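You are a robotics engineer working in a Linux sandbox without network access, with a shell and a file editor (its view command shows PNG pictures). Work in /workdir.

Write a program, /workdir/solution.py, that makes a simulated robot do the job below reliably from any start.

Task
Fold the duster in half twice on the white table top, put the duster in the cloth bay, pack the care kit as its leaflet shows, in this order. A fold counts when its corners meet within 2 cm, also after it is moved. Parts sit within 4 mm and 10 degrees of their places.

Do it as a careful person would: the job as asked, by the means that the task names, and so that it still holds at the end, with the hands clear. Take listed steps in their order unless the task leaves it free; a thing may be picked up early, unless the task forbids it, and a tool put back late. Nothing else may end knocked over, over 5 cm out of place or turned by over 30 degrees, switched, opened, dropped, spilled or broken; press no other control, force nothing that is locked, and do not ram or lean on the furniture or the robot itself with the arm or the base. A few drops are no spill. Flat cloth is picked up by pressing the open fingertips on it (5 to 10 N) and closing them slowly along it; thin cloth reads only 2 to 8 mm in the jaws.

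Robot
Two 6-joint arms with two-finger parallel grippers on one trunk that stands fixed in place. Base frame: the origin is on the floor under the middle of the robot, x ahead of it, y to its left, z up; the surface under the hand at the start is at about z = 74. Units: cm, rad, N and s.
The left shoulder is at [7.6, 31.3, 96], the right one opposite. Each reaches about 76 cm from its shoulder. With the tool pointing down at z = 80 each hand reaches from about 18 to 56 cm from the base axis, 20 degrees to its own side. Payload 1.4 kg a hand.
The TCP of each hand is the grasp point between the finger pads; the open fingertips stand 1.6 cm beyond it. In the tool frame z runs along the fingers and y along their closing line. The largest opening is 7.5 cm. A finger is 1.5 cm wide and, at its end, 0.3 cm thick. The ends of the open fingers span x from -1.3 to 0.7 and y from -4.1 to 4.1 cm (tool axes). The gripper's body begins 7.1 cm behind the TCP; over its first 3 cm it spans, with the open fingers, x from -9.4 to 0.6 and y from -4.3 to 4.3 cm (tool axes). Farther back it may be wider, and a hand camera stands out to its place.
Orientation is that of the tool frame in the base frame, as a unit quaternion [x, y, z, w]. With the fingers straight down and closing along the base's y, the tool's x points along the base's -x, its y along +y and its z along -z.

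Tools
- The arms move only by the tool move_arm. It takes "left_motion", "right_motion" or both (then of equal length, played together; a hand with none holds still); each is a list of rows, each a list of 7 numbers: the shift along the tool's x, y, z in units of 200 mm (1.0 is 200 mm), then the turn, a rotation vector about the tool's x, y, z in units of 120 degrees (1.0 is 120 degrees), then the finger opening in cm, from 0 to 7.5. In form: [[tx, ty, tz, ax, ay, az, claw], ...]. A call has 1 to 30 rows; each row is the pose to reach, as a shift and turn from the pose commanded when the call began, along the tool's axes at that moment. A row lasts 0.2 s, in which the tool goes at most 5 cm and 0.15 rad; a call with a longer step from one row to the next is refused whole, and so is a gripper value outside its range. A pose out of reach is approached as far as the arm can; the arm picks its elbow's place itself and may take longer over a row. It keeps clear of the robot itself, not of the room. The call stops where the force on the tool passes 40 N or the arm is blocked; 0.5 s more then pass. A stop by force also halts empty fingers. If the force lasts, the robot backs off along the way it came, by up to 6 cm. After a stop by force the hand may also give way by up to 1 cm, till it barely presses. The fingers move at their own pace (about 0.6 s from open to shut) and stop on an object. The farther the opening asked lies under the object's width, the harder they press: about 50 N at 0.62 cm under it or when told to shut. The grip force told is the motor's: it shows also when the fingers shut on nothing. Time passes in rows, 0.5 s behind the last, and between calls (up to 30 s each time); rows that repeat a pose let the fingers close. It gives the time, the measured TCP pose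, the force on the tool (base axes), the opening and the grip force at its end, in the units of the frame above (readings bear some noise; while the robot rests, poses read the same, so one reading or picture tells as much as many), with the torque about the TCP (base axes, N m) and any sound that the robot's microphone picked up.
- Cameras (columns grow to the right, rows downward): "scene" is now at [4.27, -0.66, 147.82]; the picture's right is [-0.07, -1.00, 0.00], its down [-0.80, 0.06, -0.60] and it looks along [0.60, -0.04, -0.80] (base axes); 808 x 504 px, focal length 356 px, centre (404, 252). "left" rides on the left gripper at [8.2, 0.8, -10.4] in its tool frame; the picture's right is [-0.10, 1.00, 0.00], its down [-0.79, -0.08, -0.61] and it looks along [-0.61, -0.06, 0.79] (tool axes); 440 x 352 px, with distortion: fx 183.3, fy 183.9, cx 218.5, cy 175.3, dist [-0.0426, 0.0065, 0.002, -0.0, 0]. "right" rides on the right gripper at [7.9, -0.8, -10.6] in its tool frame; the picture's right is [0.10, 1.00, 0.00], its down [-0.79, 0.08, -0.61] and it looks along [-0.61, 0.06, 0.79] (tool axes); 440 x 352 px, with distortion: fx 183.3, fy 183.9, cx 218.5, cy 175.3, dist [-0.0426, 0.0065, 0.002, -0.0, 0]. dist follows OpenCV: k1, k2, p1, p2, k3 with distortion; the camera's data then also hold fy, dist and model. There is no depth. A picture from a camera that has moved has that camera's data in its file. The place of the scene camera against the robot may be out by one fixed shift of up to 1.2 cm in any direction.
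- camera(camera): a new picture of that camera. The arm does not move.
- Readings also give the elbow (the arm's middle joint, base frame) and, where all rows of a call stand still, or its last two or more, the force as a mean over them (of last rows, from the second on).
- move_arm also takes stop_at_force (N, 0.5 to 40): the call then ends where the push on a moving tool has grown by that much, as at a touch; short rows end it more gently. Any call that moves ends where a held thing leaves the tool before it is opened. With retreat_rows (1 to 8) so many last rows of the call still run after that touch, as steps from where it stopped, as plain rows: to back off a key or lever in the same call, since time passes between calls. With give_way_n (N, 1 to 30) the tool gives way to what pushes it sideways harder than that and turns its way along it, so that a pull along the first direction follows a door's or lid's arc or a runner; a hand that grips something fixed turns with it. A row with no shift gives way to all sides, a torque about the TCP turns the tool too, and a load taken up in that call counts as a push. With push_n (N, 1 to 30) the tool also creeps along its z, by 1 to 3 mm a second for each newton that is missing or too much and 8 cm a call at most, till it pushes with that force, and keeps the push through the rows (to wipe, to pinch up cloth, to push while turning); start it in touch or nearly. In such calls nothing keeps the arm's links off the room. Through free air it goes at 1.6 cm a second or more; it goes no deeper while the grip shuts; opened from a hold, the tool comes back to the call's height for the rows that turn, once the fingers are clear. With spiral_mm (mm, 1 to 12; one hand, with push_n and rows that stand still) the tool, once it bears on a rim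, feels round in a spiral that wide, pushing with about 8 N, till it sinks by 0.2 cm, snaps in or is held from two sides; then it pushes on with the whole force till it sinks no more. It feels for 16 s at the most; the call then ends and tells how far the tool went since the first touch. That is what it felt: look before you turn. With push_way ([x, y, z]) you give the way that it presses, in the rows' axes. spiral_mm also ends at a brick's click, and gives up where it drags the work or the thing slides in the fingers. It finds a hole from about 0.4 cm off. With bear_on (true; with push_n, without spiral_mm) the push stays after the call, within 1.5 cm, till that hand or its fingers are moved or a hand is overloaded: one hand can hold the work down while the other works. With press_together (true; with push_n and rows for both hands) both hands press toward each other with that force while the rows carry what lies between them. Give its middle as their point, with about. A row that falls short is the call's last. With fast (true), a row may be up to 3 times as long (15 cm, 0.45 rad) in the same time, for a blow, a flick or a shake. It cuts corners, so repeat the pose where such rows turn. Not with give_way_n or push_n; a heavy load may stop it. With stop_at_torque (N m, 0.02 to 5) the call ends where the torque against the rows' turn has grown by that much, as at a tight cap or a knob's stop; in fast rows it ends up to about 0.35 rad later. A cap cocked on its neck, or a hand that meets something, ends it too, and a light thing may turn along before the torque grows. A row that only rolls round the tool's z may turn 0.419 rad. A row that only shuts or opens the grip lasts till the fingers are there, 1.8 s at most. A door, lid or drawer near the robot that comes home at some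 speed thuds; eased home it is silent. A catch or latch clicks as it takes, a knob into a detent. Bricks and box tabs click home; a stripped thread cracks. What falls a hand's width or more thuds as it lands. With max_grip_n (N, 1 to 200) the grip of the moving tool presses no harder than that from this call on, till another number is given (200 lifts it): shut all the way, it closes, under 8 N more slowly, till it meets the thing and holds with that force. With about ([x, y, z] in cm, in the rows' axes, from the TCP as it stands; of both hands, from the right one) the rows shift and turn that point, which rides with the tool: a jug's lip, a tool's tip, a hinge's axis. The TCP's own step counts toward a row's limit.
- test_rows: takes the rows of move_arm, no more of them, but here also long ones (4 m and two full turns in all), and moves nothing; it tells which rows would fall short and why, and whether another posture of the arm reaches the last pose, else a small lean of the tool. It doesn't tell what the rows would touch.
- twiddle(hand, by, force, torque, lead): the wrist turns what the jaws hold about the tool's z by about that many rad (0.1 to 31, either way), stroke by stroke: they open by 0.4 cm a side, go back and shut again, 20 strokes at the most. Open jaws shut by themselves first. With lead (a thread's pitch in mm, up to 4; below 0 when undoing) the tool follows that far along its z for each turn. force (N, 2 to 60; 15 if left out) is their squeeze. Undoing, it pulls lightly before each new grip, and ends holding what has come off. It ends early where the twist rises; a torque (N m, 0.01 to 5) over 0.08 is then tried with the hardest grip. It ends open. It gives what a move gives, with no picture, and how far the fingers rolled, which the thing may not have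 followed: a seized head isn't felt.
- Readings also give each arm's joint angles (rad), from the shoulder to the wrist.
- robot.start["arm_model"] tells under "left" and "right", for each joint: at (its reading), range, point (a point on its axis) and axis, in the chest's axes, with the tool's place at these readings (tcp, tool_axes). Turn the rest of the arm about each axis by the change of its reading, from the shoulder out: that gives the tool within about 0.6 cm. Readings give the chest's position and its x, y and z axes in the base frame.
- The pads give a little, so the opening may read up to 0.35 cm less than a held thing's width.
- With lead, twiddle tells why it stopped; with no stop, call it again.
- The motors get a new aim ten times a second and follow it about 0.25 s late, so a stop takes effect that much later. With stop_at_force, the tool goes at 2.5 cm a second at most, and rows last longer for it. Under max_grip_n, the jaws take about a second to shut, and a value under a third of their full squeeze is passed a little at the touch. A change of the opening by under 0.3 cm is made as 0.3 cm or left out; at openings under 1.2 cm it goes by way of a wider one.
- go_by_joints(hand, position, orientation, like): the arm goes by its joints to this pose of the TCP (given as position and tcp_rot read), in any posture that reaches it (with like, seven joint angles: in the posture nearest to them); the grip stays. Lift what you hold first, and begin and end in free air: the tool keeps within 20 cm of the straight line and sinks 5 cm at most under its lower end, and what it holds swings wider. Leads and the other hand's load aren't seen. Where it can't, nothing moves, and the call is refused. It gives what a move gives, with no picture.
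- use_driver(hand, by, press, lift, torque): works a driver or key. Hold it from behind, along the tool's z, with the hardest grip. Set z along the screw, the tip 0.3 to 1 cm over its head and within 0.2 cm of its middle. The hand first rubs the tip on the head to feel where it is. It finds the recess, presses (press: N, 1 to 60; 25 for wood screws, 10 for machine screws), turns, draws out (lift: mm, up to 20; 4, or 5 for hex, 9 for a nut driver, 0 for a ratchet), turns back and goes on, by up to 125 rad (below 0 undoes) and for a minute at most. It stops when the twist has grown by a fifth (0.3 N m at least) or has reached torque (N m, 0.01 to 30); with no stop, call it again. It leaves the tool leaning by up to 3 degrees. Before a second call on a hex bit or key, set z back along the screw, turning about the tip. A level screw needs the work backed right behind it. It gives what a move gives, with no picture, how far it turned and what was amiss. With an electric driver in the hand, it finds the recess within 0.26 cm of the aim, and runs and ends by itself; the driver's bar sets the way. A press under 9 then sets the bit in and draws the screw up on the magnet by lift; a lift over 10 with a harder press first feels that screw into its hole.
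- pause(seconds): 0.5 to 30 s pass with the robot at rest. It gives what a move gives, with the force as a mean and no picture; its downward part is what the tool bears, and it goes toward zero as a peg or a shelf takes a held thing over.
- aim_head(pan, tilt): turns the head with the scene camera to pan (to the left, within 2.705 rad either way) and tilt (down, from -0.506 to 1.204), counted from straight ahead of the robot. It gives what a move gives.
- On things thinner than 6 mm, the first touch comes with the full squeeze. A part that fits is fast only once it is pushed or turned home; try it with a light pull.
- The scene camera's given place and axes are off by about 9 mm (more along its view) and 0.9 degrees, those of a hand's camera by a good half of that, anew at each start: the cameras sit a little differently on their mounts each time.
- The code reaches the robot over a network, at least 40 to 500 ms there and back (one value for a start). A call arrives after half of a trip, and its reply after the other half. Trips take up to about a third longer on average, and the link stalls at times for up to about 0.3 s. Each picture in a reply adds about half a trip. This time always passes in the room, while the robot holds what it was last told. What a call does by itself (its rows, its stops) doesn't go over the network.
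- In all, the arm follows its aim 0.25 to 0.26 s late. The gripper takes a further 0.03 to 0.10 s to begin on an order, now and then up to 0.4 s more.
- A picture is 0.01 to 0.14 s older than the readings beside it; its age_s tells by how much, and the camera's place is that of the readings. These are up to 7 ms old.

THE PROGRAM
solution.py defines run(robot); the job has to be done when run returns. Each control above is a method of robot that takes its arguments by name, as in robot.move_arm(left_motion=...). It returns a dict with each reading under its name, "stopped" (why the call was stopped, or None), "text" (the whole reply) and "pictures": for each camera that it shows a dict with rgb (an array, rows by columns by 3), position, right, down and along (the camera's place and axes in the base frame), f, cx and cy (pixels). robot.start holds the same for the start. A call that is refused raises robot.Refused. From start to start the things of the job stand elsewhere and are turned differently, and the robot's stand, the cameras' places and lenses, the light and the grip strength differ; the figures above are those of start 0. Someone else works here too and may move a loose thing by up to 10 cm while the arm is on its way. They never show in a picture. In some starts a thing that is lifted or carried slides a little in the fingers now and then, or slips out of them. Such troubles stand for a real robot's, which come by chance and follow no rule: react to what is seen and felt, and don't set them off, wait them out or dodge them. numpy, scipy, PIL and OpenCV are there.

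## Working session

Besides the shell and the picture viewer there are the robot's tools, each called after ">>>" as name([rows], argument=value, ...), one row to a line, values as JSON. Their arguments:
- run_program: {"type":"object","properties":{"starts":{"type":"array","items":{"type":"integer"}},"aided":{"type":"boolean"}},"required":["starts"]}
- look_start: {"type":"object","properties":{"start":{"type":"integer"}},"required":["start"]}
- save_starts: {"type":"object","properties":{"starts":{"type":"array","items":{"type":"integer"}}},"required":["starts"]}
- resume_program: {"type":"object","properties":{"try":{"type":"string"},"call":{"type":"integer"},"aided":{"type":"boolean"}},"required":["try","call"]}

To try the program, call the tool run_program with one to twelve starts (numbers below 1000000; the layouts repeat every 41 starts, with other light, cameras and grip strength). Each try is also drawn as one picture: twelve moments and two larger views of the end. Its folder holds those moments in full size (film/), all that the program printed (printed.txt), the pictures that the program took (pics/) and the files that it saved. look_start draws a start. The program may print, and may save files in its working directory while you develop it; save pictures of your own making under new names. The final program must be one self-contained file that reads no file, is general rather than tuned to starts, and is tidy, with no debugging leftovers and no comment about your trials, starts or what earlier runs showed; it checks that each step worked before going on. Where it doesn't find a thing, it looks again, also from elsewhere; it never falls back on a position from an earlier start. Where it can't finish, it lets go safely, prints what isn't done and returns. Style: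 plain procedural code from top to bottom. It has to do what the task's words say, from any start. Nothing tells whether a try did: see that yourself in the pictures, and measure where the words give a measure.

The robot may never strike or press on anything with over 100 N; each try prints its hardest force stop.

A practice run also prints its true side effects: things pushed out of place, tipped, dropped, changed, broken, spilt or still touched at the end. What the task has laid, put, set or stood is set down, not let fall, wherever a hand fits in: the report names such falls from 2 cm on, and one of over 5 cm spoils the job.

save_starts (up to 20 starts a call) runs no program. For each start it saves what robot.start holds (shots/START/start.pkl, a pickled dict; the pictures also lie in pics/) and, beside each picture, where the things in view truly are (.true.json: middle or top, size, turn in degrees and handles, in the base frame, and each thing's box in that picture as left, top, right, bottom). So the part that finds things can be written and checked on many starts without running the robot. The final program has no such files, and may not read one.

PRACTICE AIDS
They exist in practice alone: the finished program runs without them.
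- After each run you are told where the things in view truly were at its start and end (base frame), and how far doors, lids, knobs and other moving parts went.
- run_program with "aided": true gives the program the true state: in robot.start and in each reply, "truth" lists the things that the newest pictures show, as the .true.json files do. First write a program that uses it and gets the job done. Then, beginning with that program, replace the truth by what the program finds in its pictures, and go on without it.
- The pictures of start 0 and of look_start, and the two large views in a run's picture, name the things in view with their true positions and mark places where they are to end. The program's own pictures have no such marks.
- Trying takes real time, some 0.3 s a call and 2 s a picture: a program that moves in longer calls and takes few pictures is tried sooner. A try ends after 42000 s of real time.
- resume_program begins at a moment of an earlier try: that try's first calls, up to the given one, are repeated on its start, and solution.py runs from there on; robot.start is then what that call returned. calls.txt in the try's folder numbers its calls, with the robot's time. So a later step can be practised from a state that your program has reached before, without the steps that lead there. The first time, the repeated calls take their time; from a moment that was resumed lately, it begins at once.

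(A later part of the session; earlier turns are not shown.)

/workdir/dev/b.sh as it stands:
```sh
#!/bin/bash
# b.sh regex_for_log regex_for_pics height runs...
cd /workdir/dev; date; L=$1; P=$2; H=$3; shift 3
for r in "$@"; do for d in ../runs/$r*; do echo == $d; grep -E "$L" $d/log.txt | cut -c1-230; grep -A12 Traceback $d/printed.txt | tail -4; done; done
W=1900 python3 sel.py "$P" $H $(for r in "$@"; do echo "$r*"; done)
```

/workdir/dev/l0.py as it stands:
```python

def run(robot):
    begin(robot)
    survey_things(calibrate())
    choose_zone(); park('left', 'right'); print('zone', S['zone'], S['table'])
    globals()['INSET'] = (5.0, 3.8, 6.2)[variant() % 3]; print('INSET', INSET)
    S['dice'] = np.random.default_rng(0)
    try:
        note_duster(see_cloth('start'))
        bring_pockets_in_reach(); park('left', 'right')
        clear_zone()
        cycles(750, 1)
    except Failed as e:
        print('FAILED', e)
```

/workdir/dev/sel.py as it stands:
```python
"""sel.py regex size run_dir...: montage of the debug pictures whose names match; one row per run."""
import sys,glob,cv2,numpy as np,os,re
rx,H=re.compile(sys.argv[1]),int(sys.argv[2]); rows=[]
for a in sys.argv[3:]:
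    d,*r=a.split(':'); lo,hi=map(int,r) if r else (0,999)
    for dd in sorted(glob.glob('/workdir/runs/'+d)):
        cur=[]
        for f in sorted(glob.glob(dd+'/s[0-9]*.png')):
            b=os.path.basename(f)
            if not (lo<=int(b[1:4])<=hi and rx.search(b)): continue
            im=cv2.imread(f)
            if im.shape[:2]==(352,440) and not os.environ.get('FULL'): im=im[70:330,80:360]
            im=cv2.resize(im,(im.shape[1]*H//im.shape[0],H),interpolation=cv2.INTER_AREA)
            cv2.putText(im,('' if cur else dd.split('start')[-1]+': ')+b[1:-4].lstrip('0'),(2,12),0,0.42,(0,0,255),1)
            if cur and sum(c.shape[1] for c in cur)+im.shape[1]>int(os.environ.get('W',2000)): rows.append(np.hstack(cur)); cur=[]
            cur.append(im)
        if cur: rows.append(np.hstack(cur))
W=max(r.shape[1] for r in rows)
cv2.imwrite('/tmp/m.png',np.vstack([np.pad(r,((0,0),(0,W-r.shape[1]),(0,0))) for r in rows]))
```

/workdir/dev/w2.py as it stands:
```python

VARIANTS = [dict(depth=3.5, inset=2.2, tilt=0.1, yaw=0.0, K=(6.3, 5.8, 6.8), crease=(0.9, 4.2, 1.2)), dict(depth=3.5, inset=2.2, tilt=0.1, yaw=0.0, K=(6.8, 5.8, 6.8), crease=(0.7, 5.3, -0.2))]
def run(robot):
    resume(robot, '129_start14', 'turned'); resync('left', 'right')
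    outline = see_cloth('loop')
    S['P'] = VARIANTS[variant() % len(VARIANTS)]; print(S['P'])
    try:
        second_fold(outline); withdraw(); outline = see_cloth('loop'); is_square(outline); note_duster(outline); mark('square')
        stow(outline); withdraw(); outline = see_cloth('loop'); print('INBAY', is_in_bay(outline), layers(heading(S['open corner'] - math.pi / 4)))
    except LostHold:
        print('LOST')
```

>>> resume_program(try="129_start14", call=285, aided=true)

```text
start 14: the program ran to its end; ended at 476 s after 47 calls; force stops 0; side effects: ck cloth is still touched; picture: runs/157_start14/film.png
truly, at the start (base frame, cm): duster middle [35.6, 2.2, 76.0], its own corners [[30.9, 1.5, 74.1], [37.1, -7.0, 74.1], [29.6, -0.6, 76.0], [33.2, 14.6, 74.1]], 22% lying open; white table top top [51.0, -2.0, 74.0], turned -90.0 degrees; cloth bay top [44.5, -34.5, 74.4], turned -90.0 degrees; worktop oil bottle middle [31.4, 37.7, 79.6], turned 133.0 degrees; green beeswax tin middle [48.7, 27.4, 76.3], turned -168.0 degrees; touch up pot middle [45.0, 39.6, 76.9], turned 2.0 degrees; cork block middle [34.3, 27.7, 77.7], turned 118.0 degrees; brown filler stick middle [22.6, 14.2, 77.0], turned 57.0 degrees; white filler stick middle [23.5, 41.7, 77.0], turned 75.0 degrees; black filler stick middle [34.0, 18.7, 77.0], turned 141.0 degrees; yellow filler stick middle [56.1, 31.6, 77.0], turned -2.0 degrees; care kit caddy middle [38.1, -34.5, 75.7], turned -90.0 degrees
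truly, at the end (base frame, cm): duster middle [39.8, -4.1, 75.8], its own corners [[53.2, 2.4, 74.4], [53.6, 2.6, 74.2], [25.1, -0.5, 74.1], [26.3, -2.4, 74.5]], 44% lying open; white table top top [51.0, -2.0, 74.0], turned -90.0 degrees; worktop oil bottle middle [31.4, 37.7, 79.6], turned 133.0 degrees; green beeswax tin middle [53.8, 44.8, 76.3], turned -147.0 degrees; touch up pot middle [45.0, 39.6, 76.9], turned 2.0 degrees; white filler stick middle [23.5, 41.7, 77.0], turned 75.0 degrees; black filler stick middle [38.5, 30.8, 77.0], turned -178.0 degrees; yellow filler stick middle [56.1, 31.6, 77.0], turned -2.0 degrees; care kit caddy middle [38.1, -34.5, 75.7], turned -90.0 degrees
```

>>> resume_program(try="129_start14", call=285, aided=true)

```text
start 14: the program ran to its end; ended at 483 s after 38 calls; force stops 0; side effects: ck cloth is still touched; picture: runs/158_start14/film.png
truly, at the start (base frame, cm): duster middle [35.6, 2.2, 76.0], its own corners [[30.9, 1.5, 74.1], [37.1, -7.0, 74.1], [29.6, -0.6, 76.0], [33.2, 14.6, 74.1]], 22% lying open; white table top top [51.0, -2.0, 74.0], turned -90.0 degrees; cloth bay top [44.5, -34.5, 74.4], turned -90.0 degrees; worktop oil bottle middle [31.4, 37.7, 79.6], turned 133.0 degrees; green beeswax tin middle [48.7, 27.4, 76.3], turned -168.0 degrees; touch up pot middle [45.0, 39.6, 76.9], turned 2.0 degrees; cork block middle [34.3, 27.7, 77.7], turned 118.0 degrees; brown filler stick middle [22.6, 14.2, 77.0], turned 57.0 degrees; white filler stick middle [23.5, 41.7, 77.0], turned 75.0 degrees; black filler stick middle [34.0, 18.7, 77.0], turned 141.0 degrees; yellow filler stick middle [56.1, 31.6, 77.0], turned -2.0 degrees; care kit caddy middle [38.1, -34.5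, 75.7], turned -90.0 degrees
truly, at the end (base frame, cm): duster middle [33.8, -3.4, 76.3], its own corners [[42.4, -1.7, 74.5], [43.2, -0.6, 74.5], [33.8, 7.2, 81.6], [36.0, 5.3, 80.1]], 28% lying open; white table top top [51.0, -2.0, 74.0], turned -90.0 degrees; cloth bay top [44.5, -34.5, 74.4], turned -90.0 degrees; worktop oil bottle middle [31.4, 37.7, 79.6], turned 133.0 degrees; green beeswax tin middle [53.8, 44.8, 76.3], turned -147.0 degrees; touch up pot middle [45.0, 39.6, 76.9], turned 2.0 degrees; white filler stick middle [23.5, 41.7, 77.0], turned 75.0 degrees; black filler stick middle [38.5, 30.8, 77.0], turned -178.0 degrees; yellow filler stick middle [56.1, 31.6, 77.0], turned -2.0 degrees; care kit caddy middle [38.1, -34.5, 75.7], turned -90.0 degrees
```

```bash
cd /workdir/dev; ./b.sh 'depth|pinch|TENT|far |DOWN|RELEASED|PATTED|GOT|WALL|INBAY|LOST|is_square|PLAY' 'tentRraised|tentraised|tentshut|tentup|tentRup|down|released|patfree|loop|got|wall|_corner' 170 157 158
```

```text
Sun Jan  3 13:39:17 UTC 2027
== ../runs/157_start14
 434.4 {'depth': 3.5, 'inset': 2.2, 'tilt': 0.1, 'yaw': 0.0, 'K': (6.3, 5.8, 6.8), 'crease': (0.9, 4.2, 1.2)}
 455.4    pinch right [27.33 -4.48] open 5.4 down [-0.02 -0.3  -0.3 ] got [ 1.39 -0.54 -0.27] gap 0.18 (3, [-1.0, 12.7, -1.5])
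 467.3 TENT crease top/bottom [[-0.3, -1.3, 0.3], [-1.1, -1.3, 0.3]] tipz 1.00 K [ 3.4 10.7  1.1] F 0.1 5.29 0.18 far [55.9  2.4 74.3]
 469.9 TENT raised top/bottom [[4.5, 2.9, 1.6], [2.0, 2.9, 0.1]] tipz 1.00 K [9.1 5.9 6.8] F 0.2 5.29 0.18 far [55.9  2.5 74.3]
 474.3 TENT shut top/bottom [[2.1, 2.6, 1.6], [-0.5, 2.7, 0.1]] tipz 1.09 K [6.7 5.7 6.8] F 0.8 0.0 0.18 far [55.9  2.5 74.3]
 476.3 LOST
== ../runs/158_start14
 434.4 {'depth': 3.5, 'inset': 2.2, 'tilt': 0.1, 'yaw': 0.0, 'K': (6.8, 5.8, 6.8), 'crease': (0.7, 5.3, -0.2)}
 452.0    pinch right [28.5  -4.96] open 5.1 down [-0.16 -0.4  -0.27] got [-0.08 -0.33 -0.27] gap 0.15 (3, [-1.3, 13.3, -1.9])
 462.3 TENT crease top/bottom [[-0.5, -1.9, 0.3], [-1.2, -2.1, 0.2]] tipz 0.94 K [ 3.3 10.7  1.1] F 1.1 5.25 0.15 far [54.6  1.8 74.3]
 465.1 TENT raised top/bottom [[1.7, 1.4, 2.4], [-0.3, -1.1, 2.9]] tipz 0.93 K [9.2 5.3 6.8] F 0.8 5.25 0.15 far [54.6  1.9 74.3]
 469.4 TENT shut top/bottom [[0.7, 1.8, 1.1], [-0.3, -1.0, 2.3]] tipz 1.05 K [6.8 5.6 6.8] F 0.1 0.15 0.15 far [54.6  1.9 74.3]
 471.3 TENT up top/bottom [[-1.0, 2.2, 7.5], [-0.1, -0.9, 8.3]] tipz 6.88 K [ 0.  12.8  6.9] F 0.2 0.15 0.15 far [51.9  1.7 74.2]
 482.5 far (-0.8 -1.1 0.0) (-7.2 5.9 5.6) (-9.4 7.8 7.1) max 14.3
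 482.5 LOST
```

View /tmp/m.png

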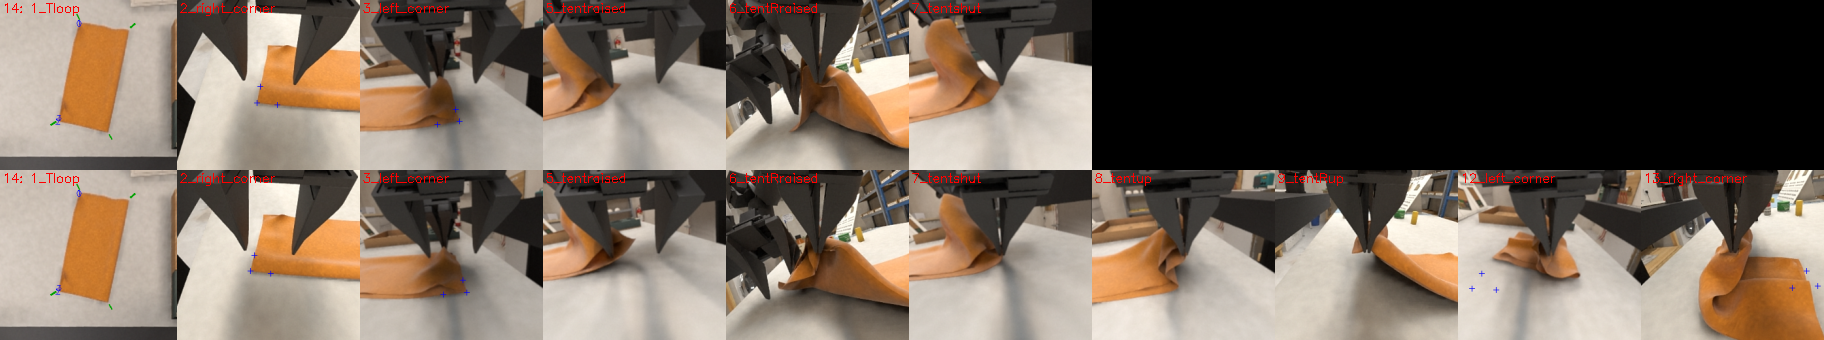

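```bash
cd /workdir/dev; grep -E "RELEASED|PATTED|LOST|far " ../runs/13[02]_*/log.txt | cut -c1-160; ls ../runs/*/v*.pkl | sed 's/.*v[0-9]*_//' | sort | uniq -c; W=1900 python3 sel.py 'released|patfree|Tloop' 330 '130*:8:99' '132*:8:99' '131*:8:99' '139*:8:99' '134*:8:99'
```

```text
../runs/130_start14/log.txt: 445.5 TENT pinned top/bottom [[0.7, -3.4, 0.6], [-0.1, -3.7, 0.2]] tipz 0.53 K [0.4 9.9 5.9] F 3.5 3.77 5.18 far [56.7  3.1 74.3]
../runs/130_start14/log.txt: 455.6 TENT crease top/bottom [[-0.5, -1.5, 0.5], [-0.4, -1.6, 0.1]] tipz 0.55 K [1.4 9.9 2.4] F 1.9 3.81 0.18 far [55.9  2.6 74.3]
../runs/130_start14/log.txt: 458.0 TENT raised top/bottom [[-0.1, -1.5, 1.3], [-0.4, -1.6, 0.4]] tipz 0.54 K [5.2 5.8 6.3] F 2.4 3.81 0.18 far [55.9  2.6 74.3]
../runs/130_start14/log.txt: 461.5 TENT shut top/bottom [[0.1, -0.4, 1.9], [-2.3, -1.1, 0.6]] tipz 0.48 K [3.8 5.4 6.3] F 2.2 0.18 0.18 far [55.4  3.  74.2]
../runs/130_start14/log.txt: 463.4 TENT up top/bottom [[-0.1, -0.4, 8.1], [-6.0, 1.4, 0.1]] tipz 6.72 K [0.2 9.5 6.9] F -0.6 0.18 0.18 far [54.9  3.5 74.1]
../runs/130_start14/log.txt: 474.6 far (2.4 3.2 0.0) (-6.9 1.9 7.6) (-16.5 -3.0 0.7) max 19.9
../runs/132_start14/log.txt: 445.6 TENT pinned top/bottom [[0.4, -3.9, 0.4], [-0.7, -4.0, 0.3]] tipz 0.58 K [-0.1  9.6  5.9] F 1.4 4.62 5.18 far [56.7  3.1 74.3
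../runs/132_start14/log.txt: 455.8 TENT crease top/bottom [[-0.4, -2.1, 0.4], [-0.9, -2.4, 0.1]] tipz 0.64 K [1.2 9.8 2.4] F 2.7 4.62 0.22 far [56.1  2.4 74.3]
../runs/132_start14/log.txt: 457.9 TENT raised top/bottom [[-0.8, -2.0, 0.9], [-1.0, -2.5, 0.1]] tipz 0.63 K [3.4 7.  5.8] F 1.6 4.62 0.22 far [56.1  2.4 74.3]
../runs/132_start14/log.txt: 461.8 TENT shut top/bottom [[0.1, -1.2, 1.7], [-3.5, -1.9, 0.1]] tipz 0.47 K [1.5 6.7 5.7] F 2.3 0.18 0.22 far [55.   3.1 74.5]
../runs/132_start14/log.txt: 463.5 TENT up top/bottom [[-0.2, -1.2, 7.5], [-6.1, 2.3, 1.1]] tipz 6.36 K [ 0.2 10.2  6.4] F -0.6 0.18 0.22 far [54.9  3.3 74.3]
../runs/132_start14/log.txt: 474.6 far (-2.3 9.2 0.1) (-6.6 2.6 7.3) (-15.9 -2.9 0.0) max 18.2
     14 bay.pkl
      9 gotleft.pkl
      9 gotright.pkl
     32 oneleft.pkl
     32 oneright.pkl
     15 packet.pkl
      3 pkcorner.pkl
      3 pklow.pkl
      3 pktop.pkl
      4 two.pkl
      6 twoleft.pkl
      5 tworight.pkl
```

View /tmp/m.png

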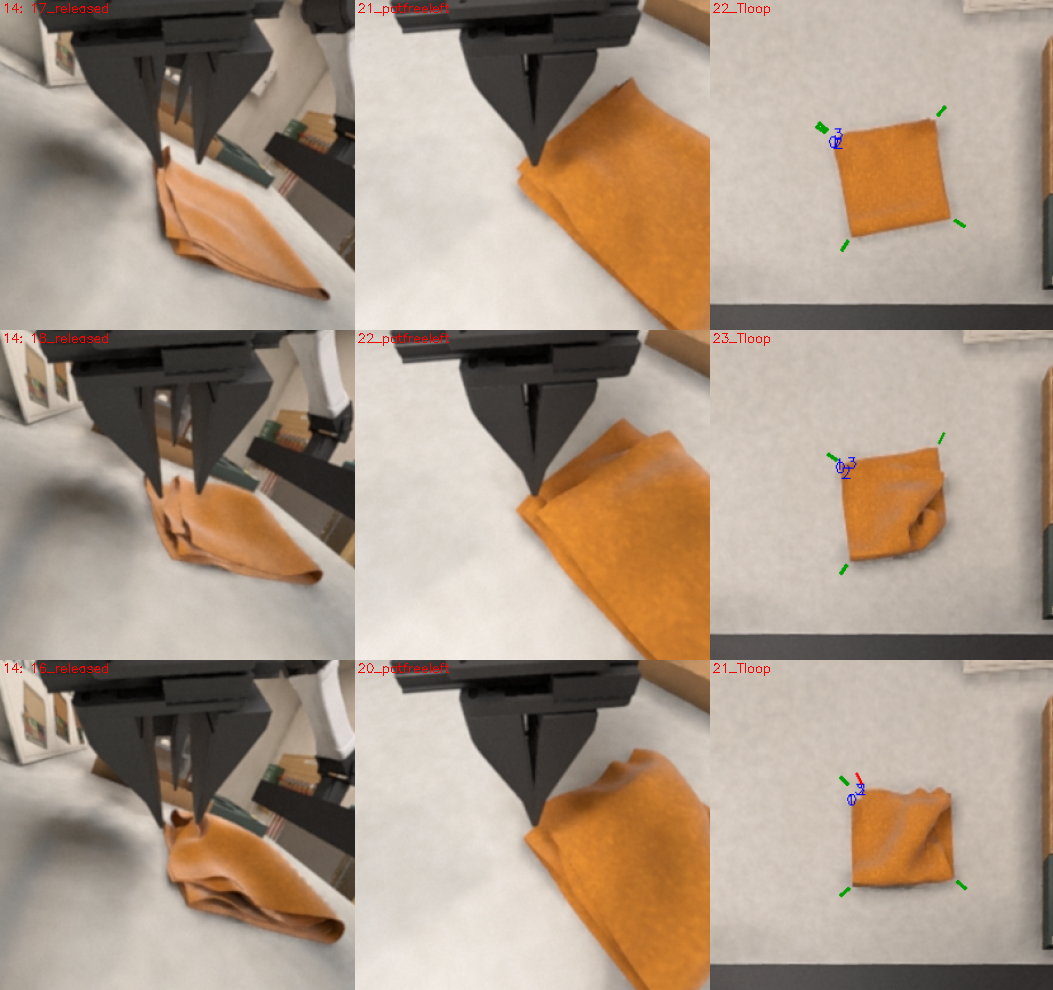

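```bash
cd /workdir/dev; ls -la | head -120; wc -l a_core.py b_cal.py c_see.py d_parts.py e_cloth.py m0.py l0.py w2.py dbg*.py; cat mk.sh
```

```text
total 1228
drwxr-xr-x 2 agent agent  4096 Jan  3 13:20 .
drwxr-xr-x 8 agent agent  4096 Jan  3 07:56 ..
-rw-r--r-- 1 agent agent 15932 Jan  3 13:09 a_core.py
-rw-r--r-- 1 agent agent 15510 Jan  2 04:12 a_core_v7.py
-rwxr-xr-x 1 agent agent   331 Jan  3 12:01 b.sh
-rw-r--r-- 1 agent agent  8430 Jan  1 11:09 b_cal.py
-rw-r--r-- 1 agent agent 17088 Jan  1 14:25 c_see.py
-rw-r--r-- 1 agent agent  1830 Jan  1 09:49 cl0.py
-rw-r--r-- 1 agent agent  7289 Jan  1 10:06 cl1.py
-rw-r--r-- 1 agent agent  5766 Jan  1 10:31 cl2.py
-rw-r--r-- 1 agent agent  6121 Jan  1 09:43 core0.py
-rw-r--r-- 1 agent agent  9940 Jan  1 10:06 core1.py
-rw-r--r-- 1 agent agent   635 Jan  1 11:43 crop.py
-rw-r--r-- 1 agent agent 33578 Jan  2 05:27 d_parts.py
-rw-r--r-- 1 agent agent  1572 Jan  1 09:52 dbg0.py
-rw-r--r-- 1 agent agent  1835 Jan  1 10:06 dbg1.py
-rw-r--r-- 1 agent agent  2353 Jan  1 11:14 dbg2.py
-rw-r--r-- 1 agent agent  4519 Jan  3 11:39 dbg3.py
-rw-r--r-- 1 agent agent  3321 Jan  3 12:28 dbg4.py
-rw-r--r-- 1 agent agent   403 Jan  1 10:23 dz.py
-rw-r--r-- 1 agent agent  1808 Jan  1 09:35 e1.py
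-rw-r--r-- 1 agent agent   737 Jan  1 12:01 e10.py
-rw-r--r-- 1 agent agent  1110 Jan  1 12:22 e11.py
-rw-r--r-- 1 agent agent   753 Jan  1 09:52 e2.py
-rw-r--r-- 1 agent agent   400 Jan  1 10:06 e3.py
-rw-r--r-- 1 agent agent   488 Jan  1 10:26 e4.py
-rw-r--r-- 1 agent agent  1550 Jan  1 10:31 e5.py
-rw-r--r-- 1 agent agent  1147 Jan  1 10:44 e6.py
-rw-r--r-- 1 agent agent  1967 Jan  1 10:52 e7.py
-rw-r--r-- 1 agent agent   891 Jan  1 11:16 e8.py
-rw-r--r-- 1 agent agent   967 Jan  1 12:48 e9.py
-rw-r--r-- 1 agent agent 46105 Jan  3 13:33 e_cloth.py
-rw-r--r-- 1 agent agent 15022 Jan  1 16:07 e_cloth_old.py
-rw-r--r-- 1 agent agent 45107 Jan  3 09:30 e_cloth_v10.py
-rw-r--r-- 1 agent agent 41860 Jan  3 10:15 e_cloth_v11.py
-rw-r--r-- 1 agent agent 42032 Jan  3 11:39 e_cloth_v12.py
-rw-r--r-- 1 agent agent 43604 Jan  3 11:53 e_cloth_v13.py
-rw-r--r-- 1 agent agent 26093 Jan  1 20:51 e_cloth_v2.py
-rw-r--r-- 1 agent agent 21894 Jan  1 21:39 e_cloth_v3.py
-rw-r--r-- 1 agent agent 32207 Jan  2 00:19 e_cloth_v4.py
-rw-r--r-- 1 agent agent 38626 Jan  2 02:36 e_cloth_v5.py
-rw-r--r-- 1 agent agent 41064 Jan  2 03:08 e_cloth_v6.py
-rw-r--r-- 1 agent agent 41093 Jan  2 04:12 e_cloth_v7.py
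-rw-r--r-- 1 agent agent 41924 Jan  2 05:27 e_cloth_v8.py
-rw-r--r-- 1 agent agent 44356 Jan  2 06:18 e_cloth_v9.py
-rw-r--r-- 1 agent agent   498 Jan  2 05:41 ed.py
-rw-r--r-- 1 agent agent  2101 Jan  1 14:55 f1.py
-rw-r--r-- 1 agent agent  2053 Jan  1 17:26 f2.py
-rw-r--r-- 1 agent agent   342 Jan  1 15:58 g0.py
-rw-r--r-- 1 agent agent  1327 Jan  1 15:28 g1.py
-rw-r--r-- 1 agent agent   926 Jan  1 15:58 g2.py
-rw-r--r-- 1 agent agent  1044 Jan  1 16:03 g3.py
-rw-r--r-- 1 agent agent   271 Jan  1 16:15 g4.py
-rw-r--r-- 1 agent agent  2882 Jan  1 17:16 g5.py
-rw-r--r-- 1 agent agent  8194 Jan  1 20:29 h0.py
-rw-r--r-- 1 agent agent   535 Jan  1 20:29 h1.py
-rw-r--r-- 1 agent agent   363 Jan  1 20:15 h2.py
-rw-r--r-- 1 agent agent   217 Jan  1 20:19 h3.py
-rw-r--r-- 1 agent agent   152 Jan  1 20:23 h4.py
-rw-r--r-- 1 agent agent  3009 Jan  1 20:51 i0.py
-rw-r--r-- 1 agent agent   800 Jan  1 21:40 j0.py
-rw-r--r-- 1 agent agent    96 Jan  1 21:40 j1.py
-rw-r--r-- 1 agent agent  2787 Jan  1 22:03 j2.py
-rw-r--r-- 1 agent agent   800 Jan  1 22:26 j3.py
-rw-r--r-- 1 agent agent   375 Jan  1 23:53 j4.py
-rw-r--r-- 1 agent agent   848 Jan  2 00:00 j5.py
-rw-r--r-- 1 agent agent  2237 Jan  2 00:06 j6.py
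-rw-r--r-- 1 agent agent  1686 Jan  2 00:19 j7.py
-rw-r--r-- 1 agent agent    81 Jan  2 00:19 j8.py
-rw-r--r-- 1 agent agent  2669 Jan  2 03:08 j9.py
-rw-r--r-- 1 agent agent  1469 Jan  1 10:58 k1.py
-rw-r--r-- 1 agent agent  1153 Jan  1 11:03 k10.py
-rw-r--r-- 1 agent agent  1709 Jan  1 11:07 k11.py
-rw-r--r-- 1 agent agent  1483 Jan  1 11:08 k12.py
-rw-r--r-- 1 agent agent  3834 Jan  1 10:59 k2.py
-rw-r--r-- 1 agent agent  1034 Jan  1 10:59 k3.py
-rw-r--r-- 1 agent agent   812 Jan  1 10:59 k4.py
-rw-r--r-- 1 agent agent  1806 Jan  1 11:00 k5.py
-rw-r--r-- 1 agent agent  2001 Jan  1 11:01 k6.py
-rw-r--r-- 1 agent agent  2256 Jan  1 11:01 k7.py
-rw-r--r-- 1 agent agent  1886 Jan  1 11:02 k8.py
-rw-r--r-- 1 agent agent  3130 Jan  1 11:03 k9.py
-rw-r--r-- 1 agent agent   464 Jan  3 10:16 l0.py
-rw-r--r-- 1 agent agent  1695 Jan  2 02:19 l1.py
-rwxr-xr-x 1 agent agent   286 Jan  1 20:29 last.sh
-rwxr-xr-x 1 agent agent   223 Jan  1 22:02 lg.sh
-rw-r--r-- 1 agent agent  2353 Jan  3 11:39 m0.py
-rw-r--r-- 1 agent agent   363 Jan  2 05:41 m1.py
-rw-r--r-- 1 agent agent   566 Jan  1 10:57 m16.py
-rw-r--r-- 1 agent agent   838 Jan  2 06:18 m2.py
-rw-r--r-- 1 agent agent   670 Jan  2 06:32 m3.py
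-rwxr-xr-x 1 agent agent   273 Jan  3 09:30 mk.sh
-rw-r--r-- 1 agent agent   758 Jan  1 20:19 mm.py
-rw-r--r-- 1 agent agent  2781 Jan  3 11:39 mock.py
-rw-r--r-- 1 agent agent   879 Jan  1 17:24 multi.py
-rw-r--r-- 1 agent agent  4321 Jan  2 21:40 n1.py
-rw-r--r-- 1 agent agent  1637 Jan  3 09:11 n10.py
-rw-r--r-- 1 agent agent  2527 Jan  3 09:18 n11.py
-rw-r--r-- 1 agent agent  3924 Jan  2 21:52 n2.py
-rw-r--r-- 1 agent agent  2399 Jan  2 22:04 n3.py
-rw-r--r-- 1 agent agent  2794 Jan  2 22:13 n4.py
-rw-r--r-- 1 agent agent  4199 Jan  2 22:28 n5.py
-rw-r--r-- 1 agent agent  2817 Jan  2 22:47 n6.py
-rw-r--r-- 1 agent agent  3052 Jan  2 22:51 n7.py
-rw-r--r-- 1 agent agent  1942 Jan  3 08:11 n8.py
-rw-r--r-- 1 agent agent  1569 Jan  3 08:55 n9.py
-rw-r--r-- 1 agent agent   980 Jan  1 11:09 p1.py
-rw-r--r-- 1 agent agent   691 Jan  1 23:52 p10.py
-rw-r--r-- 1 agent agent  1100 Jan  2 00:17 p11.py
-rw-r--r-- 1 agent agent  1073 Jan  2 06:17 p12.py
-rw-r--r-- 1 agent agent  2766 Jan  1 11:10 p2.py
-rw-r--r-- 1 agent agent  1231 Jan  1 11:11 p3.py
-rw-r--r-- 1 agent agent   739 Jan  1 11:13 p4.py
-rw-r--r-- 1 agent agent   819 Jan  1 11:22 p5.py
-rw-r--r-- 1 agent agent  1261 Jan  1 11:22 p6.py
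-rw-r--r-- 1 agent agent  1467 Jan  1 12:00 p7.py
-rw-r--r-- 1 agent agent   757 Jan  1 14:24 p8.py
-rw-r--r-- 1 agent agent   653 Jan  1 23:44 p9.py
   406 a_core.py
   155 b_cal.py
   304 c_see.py
   668 d_parts.py
   862 e_cloth.py
    42 m0.py
    14 l0.py
    11 w2.py
    32 dbg0.py
    39 dbg1.py
    44 dbg2.py
    83 dbg3.py
    69 dbg4.py
  2729 total
#!/bin/bash
cd /workdir/dev; cat a_core.py b_cal.py c_see.py d_parts.py e_cloth.py dbg2.py dbg3.py dbg4.py "$@" > ../solution.py; python3 -m pyflakes ../solution.py 2>/dev/null | grep -v redefinition | head; python3 -c "import ast;ast.parse(open('../solution.py').read())"
```

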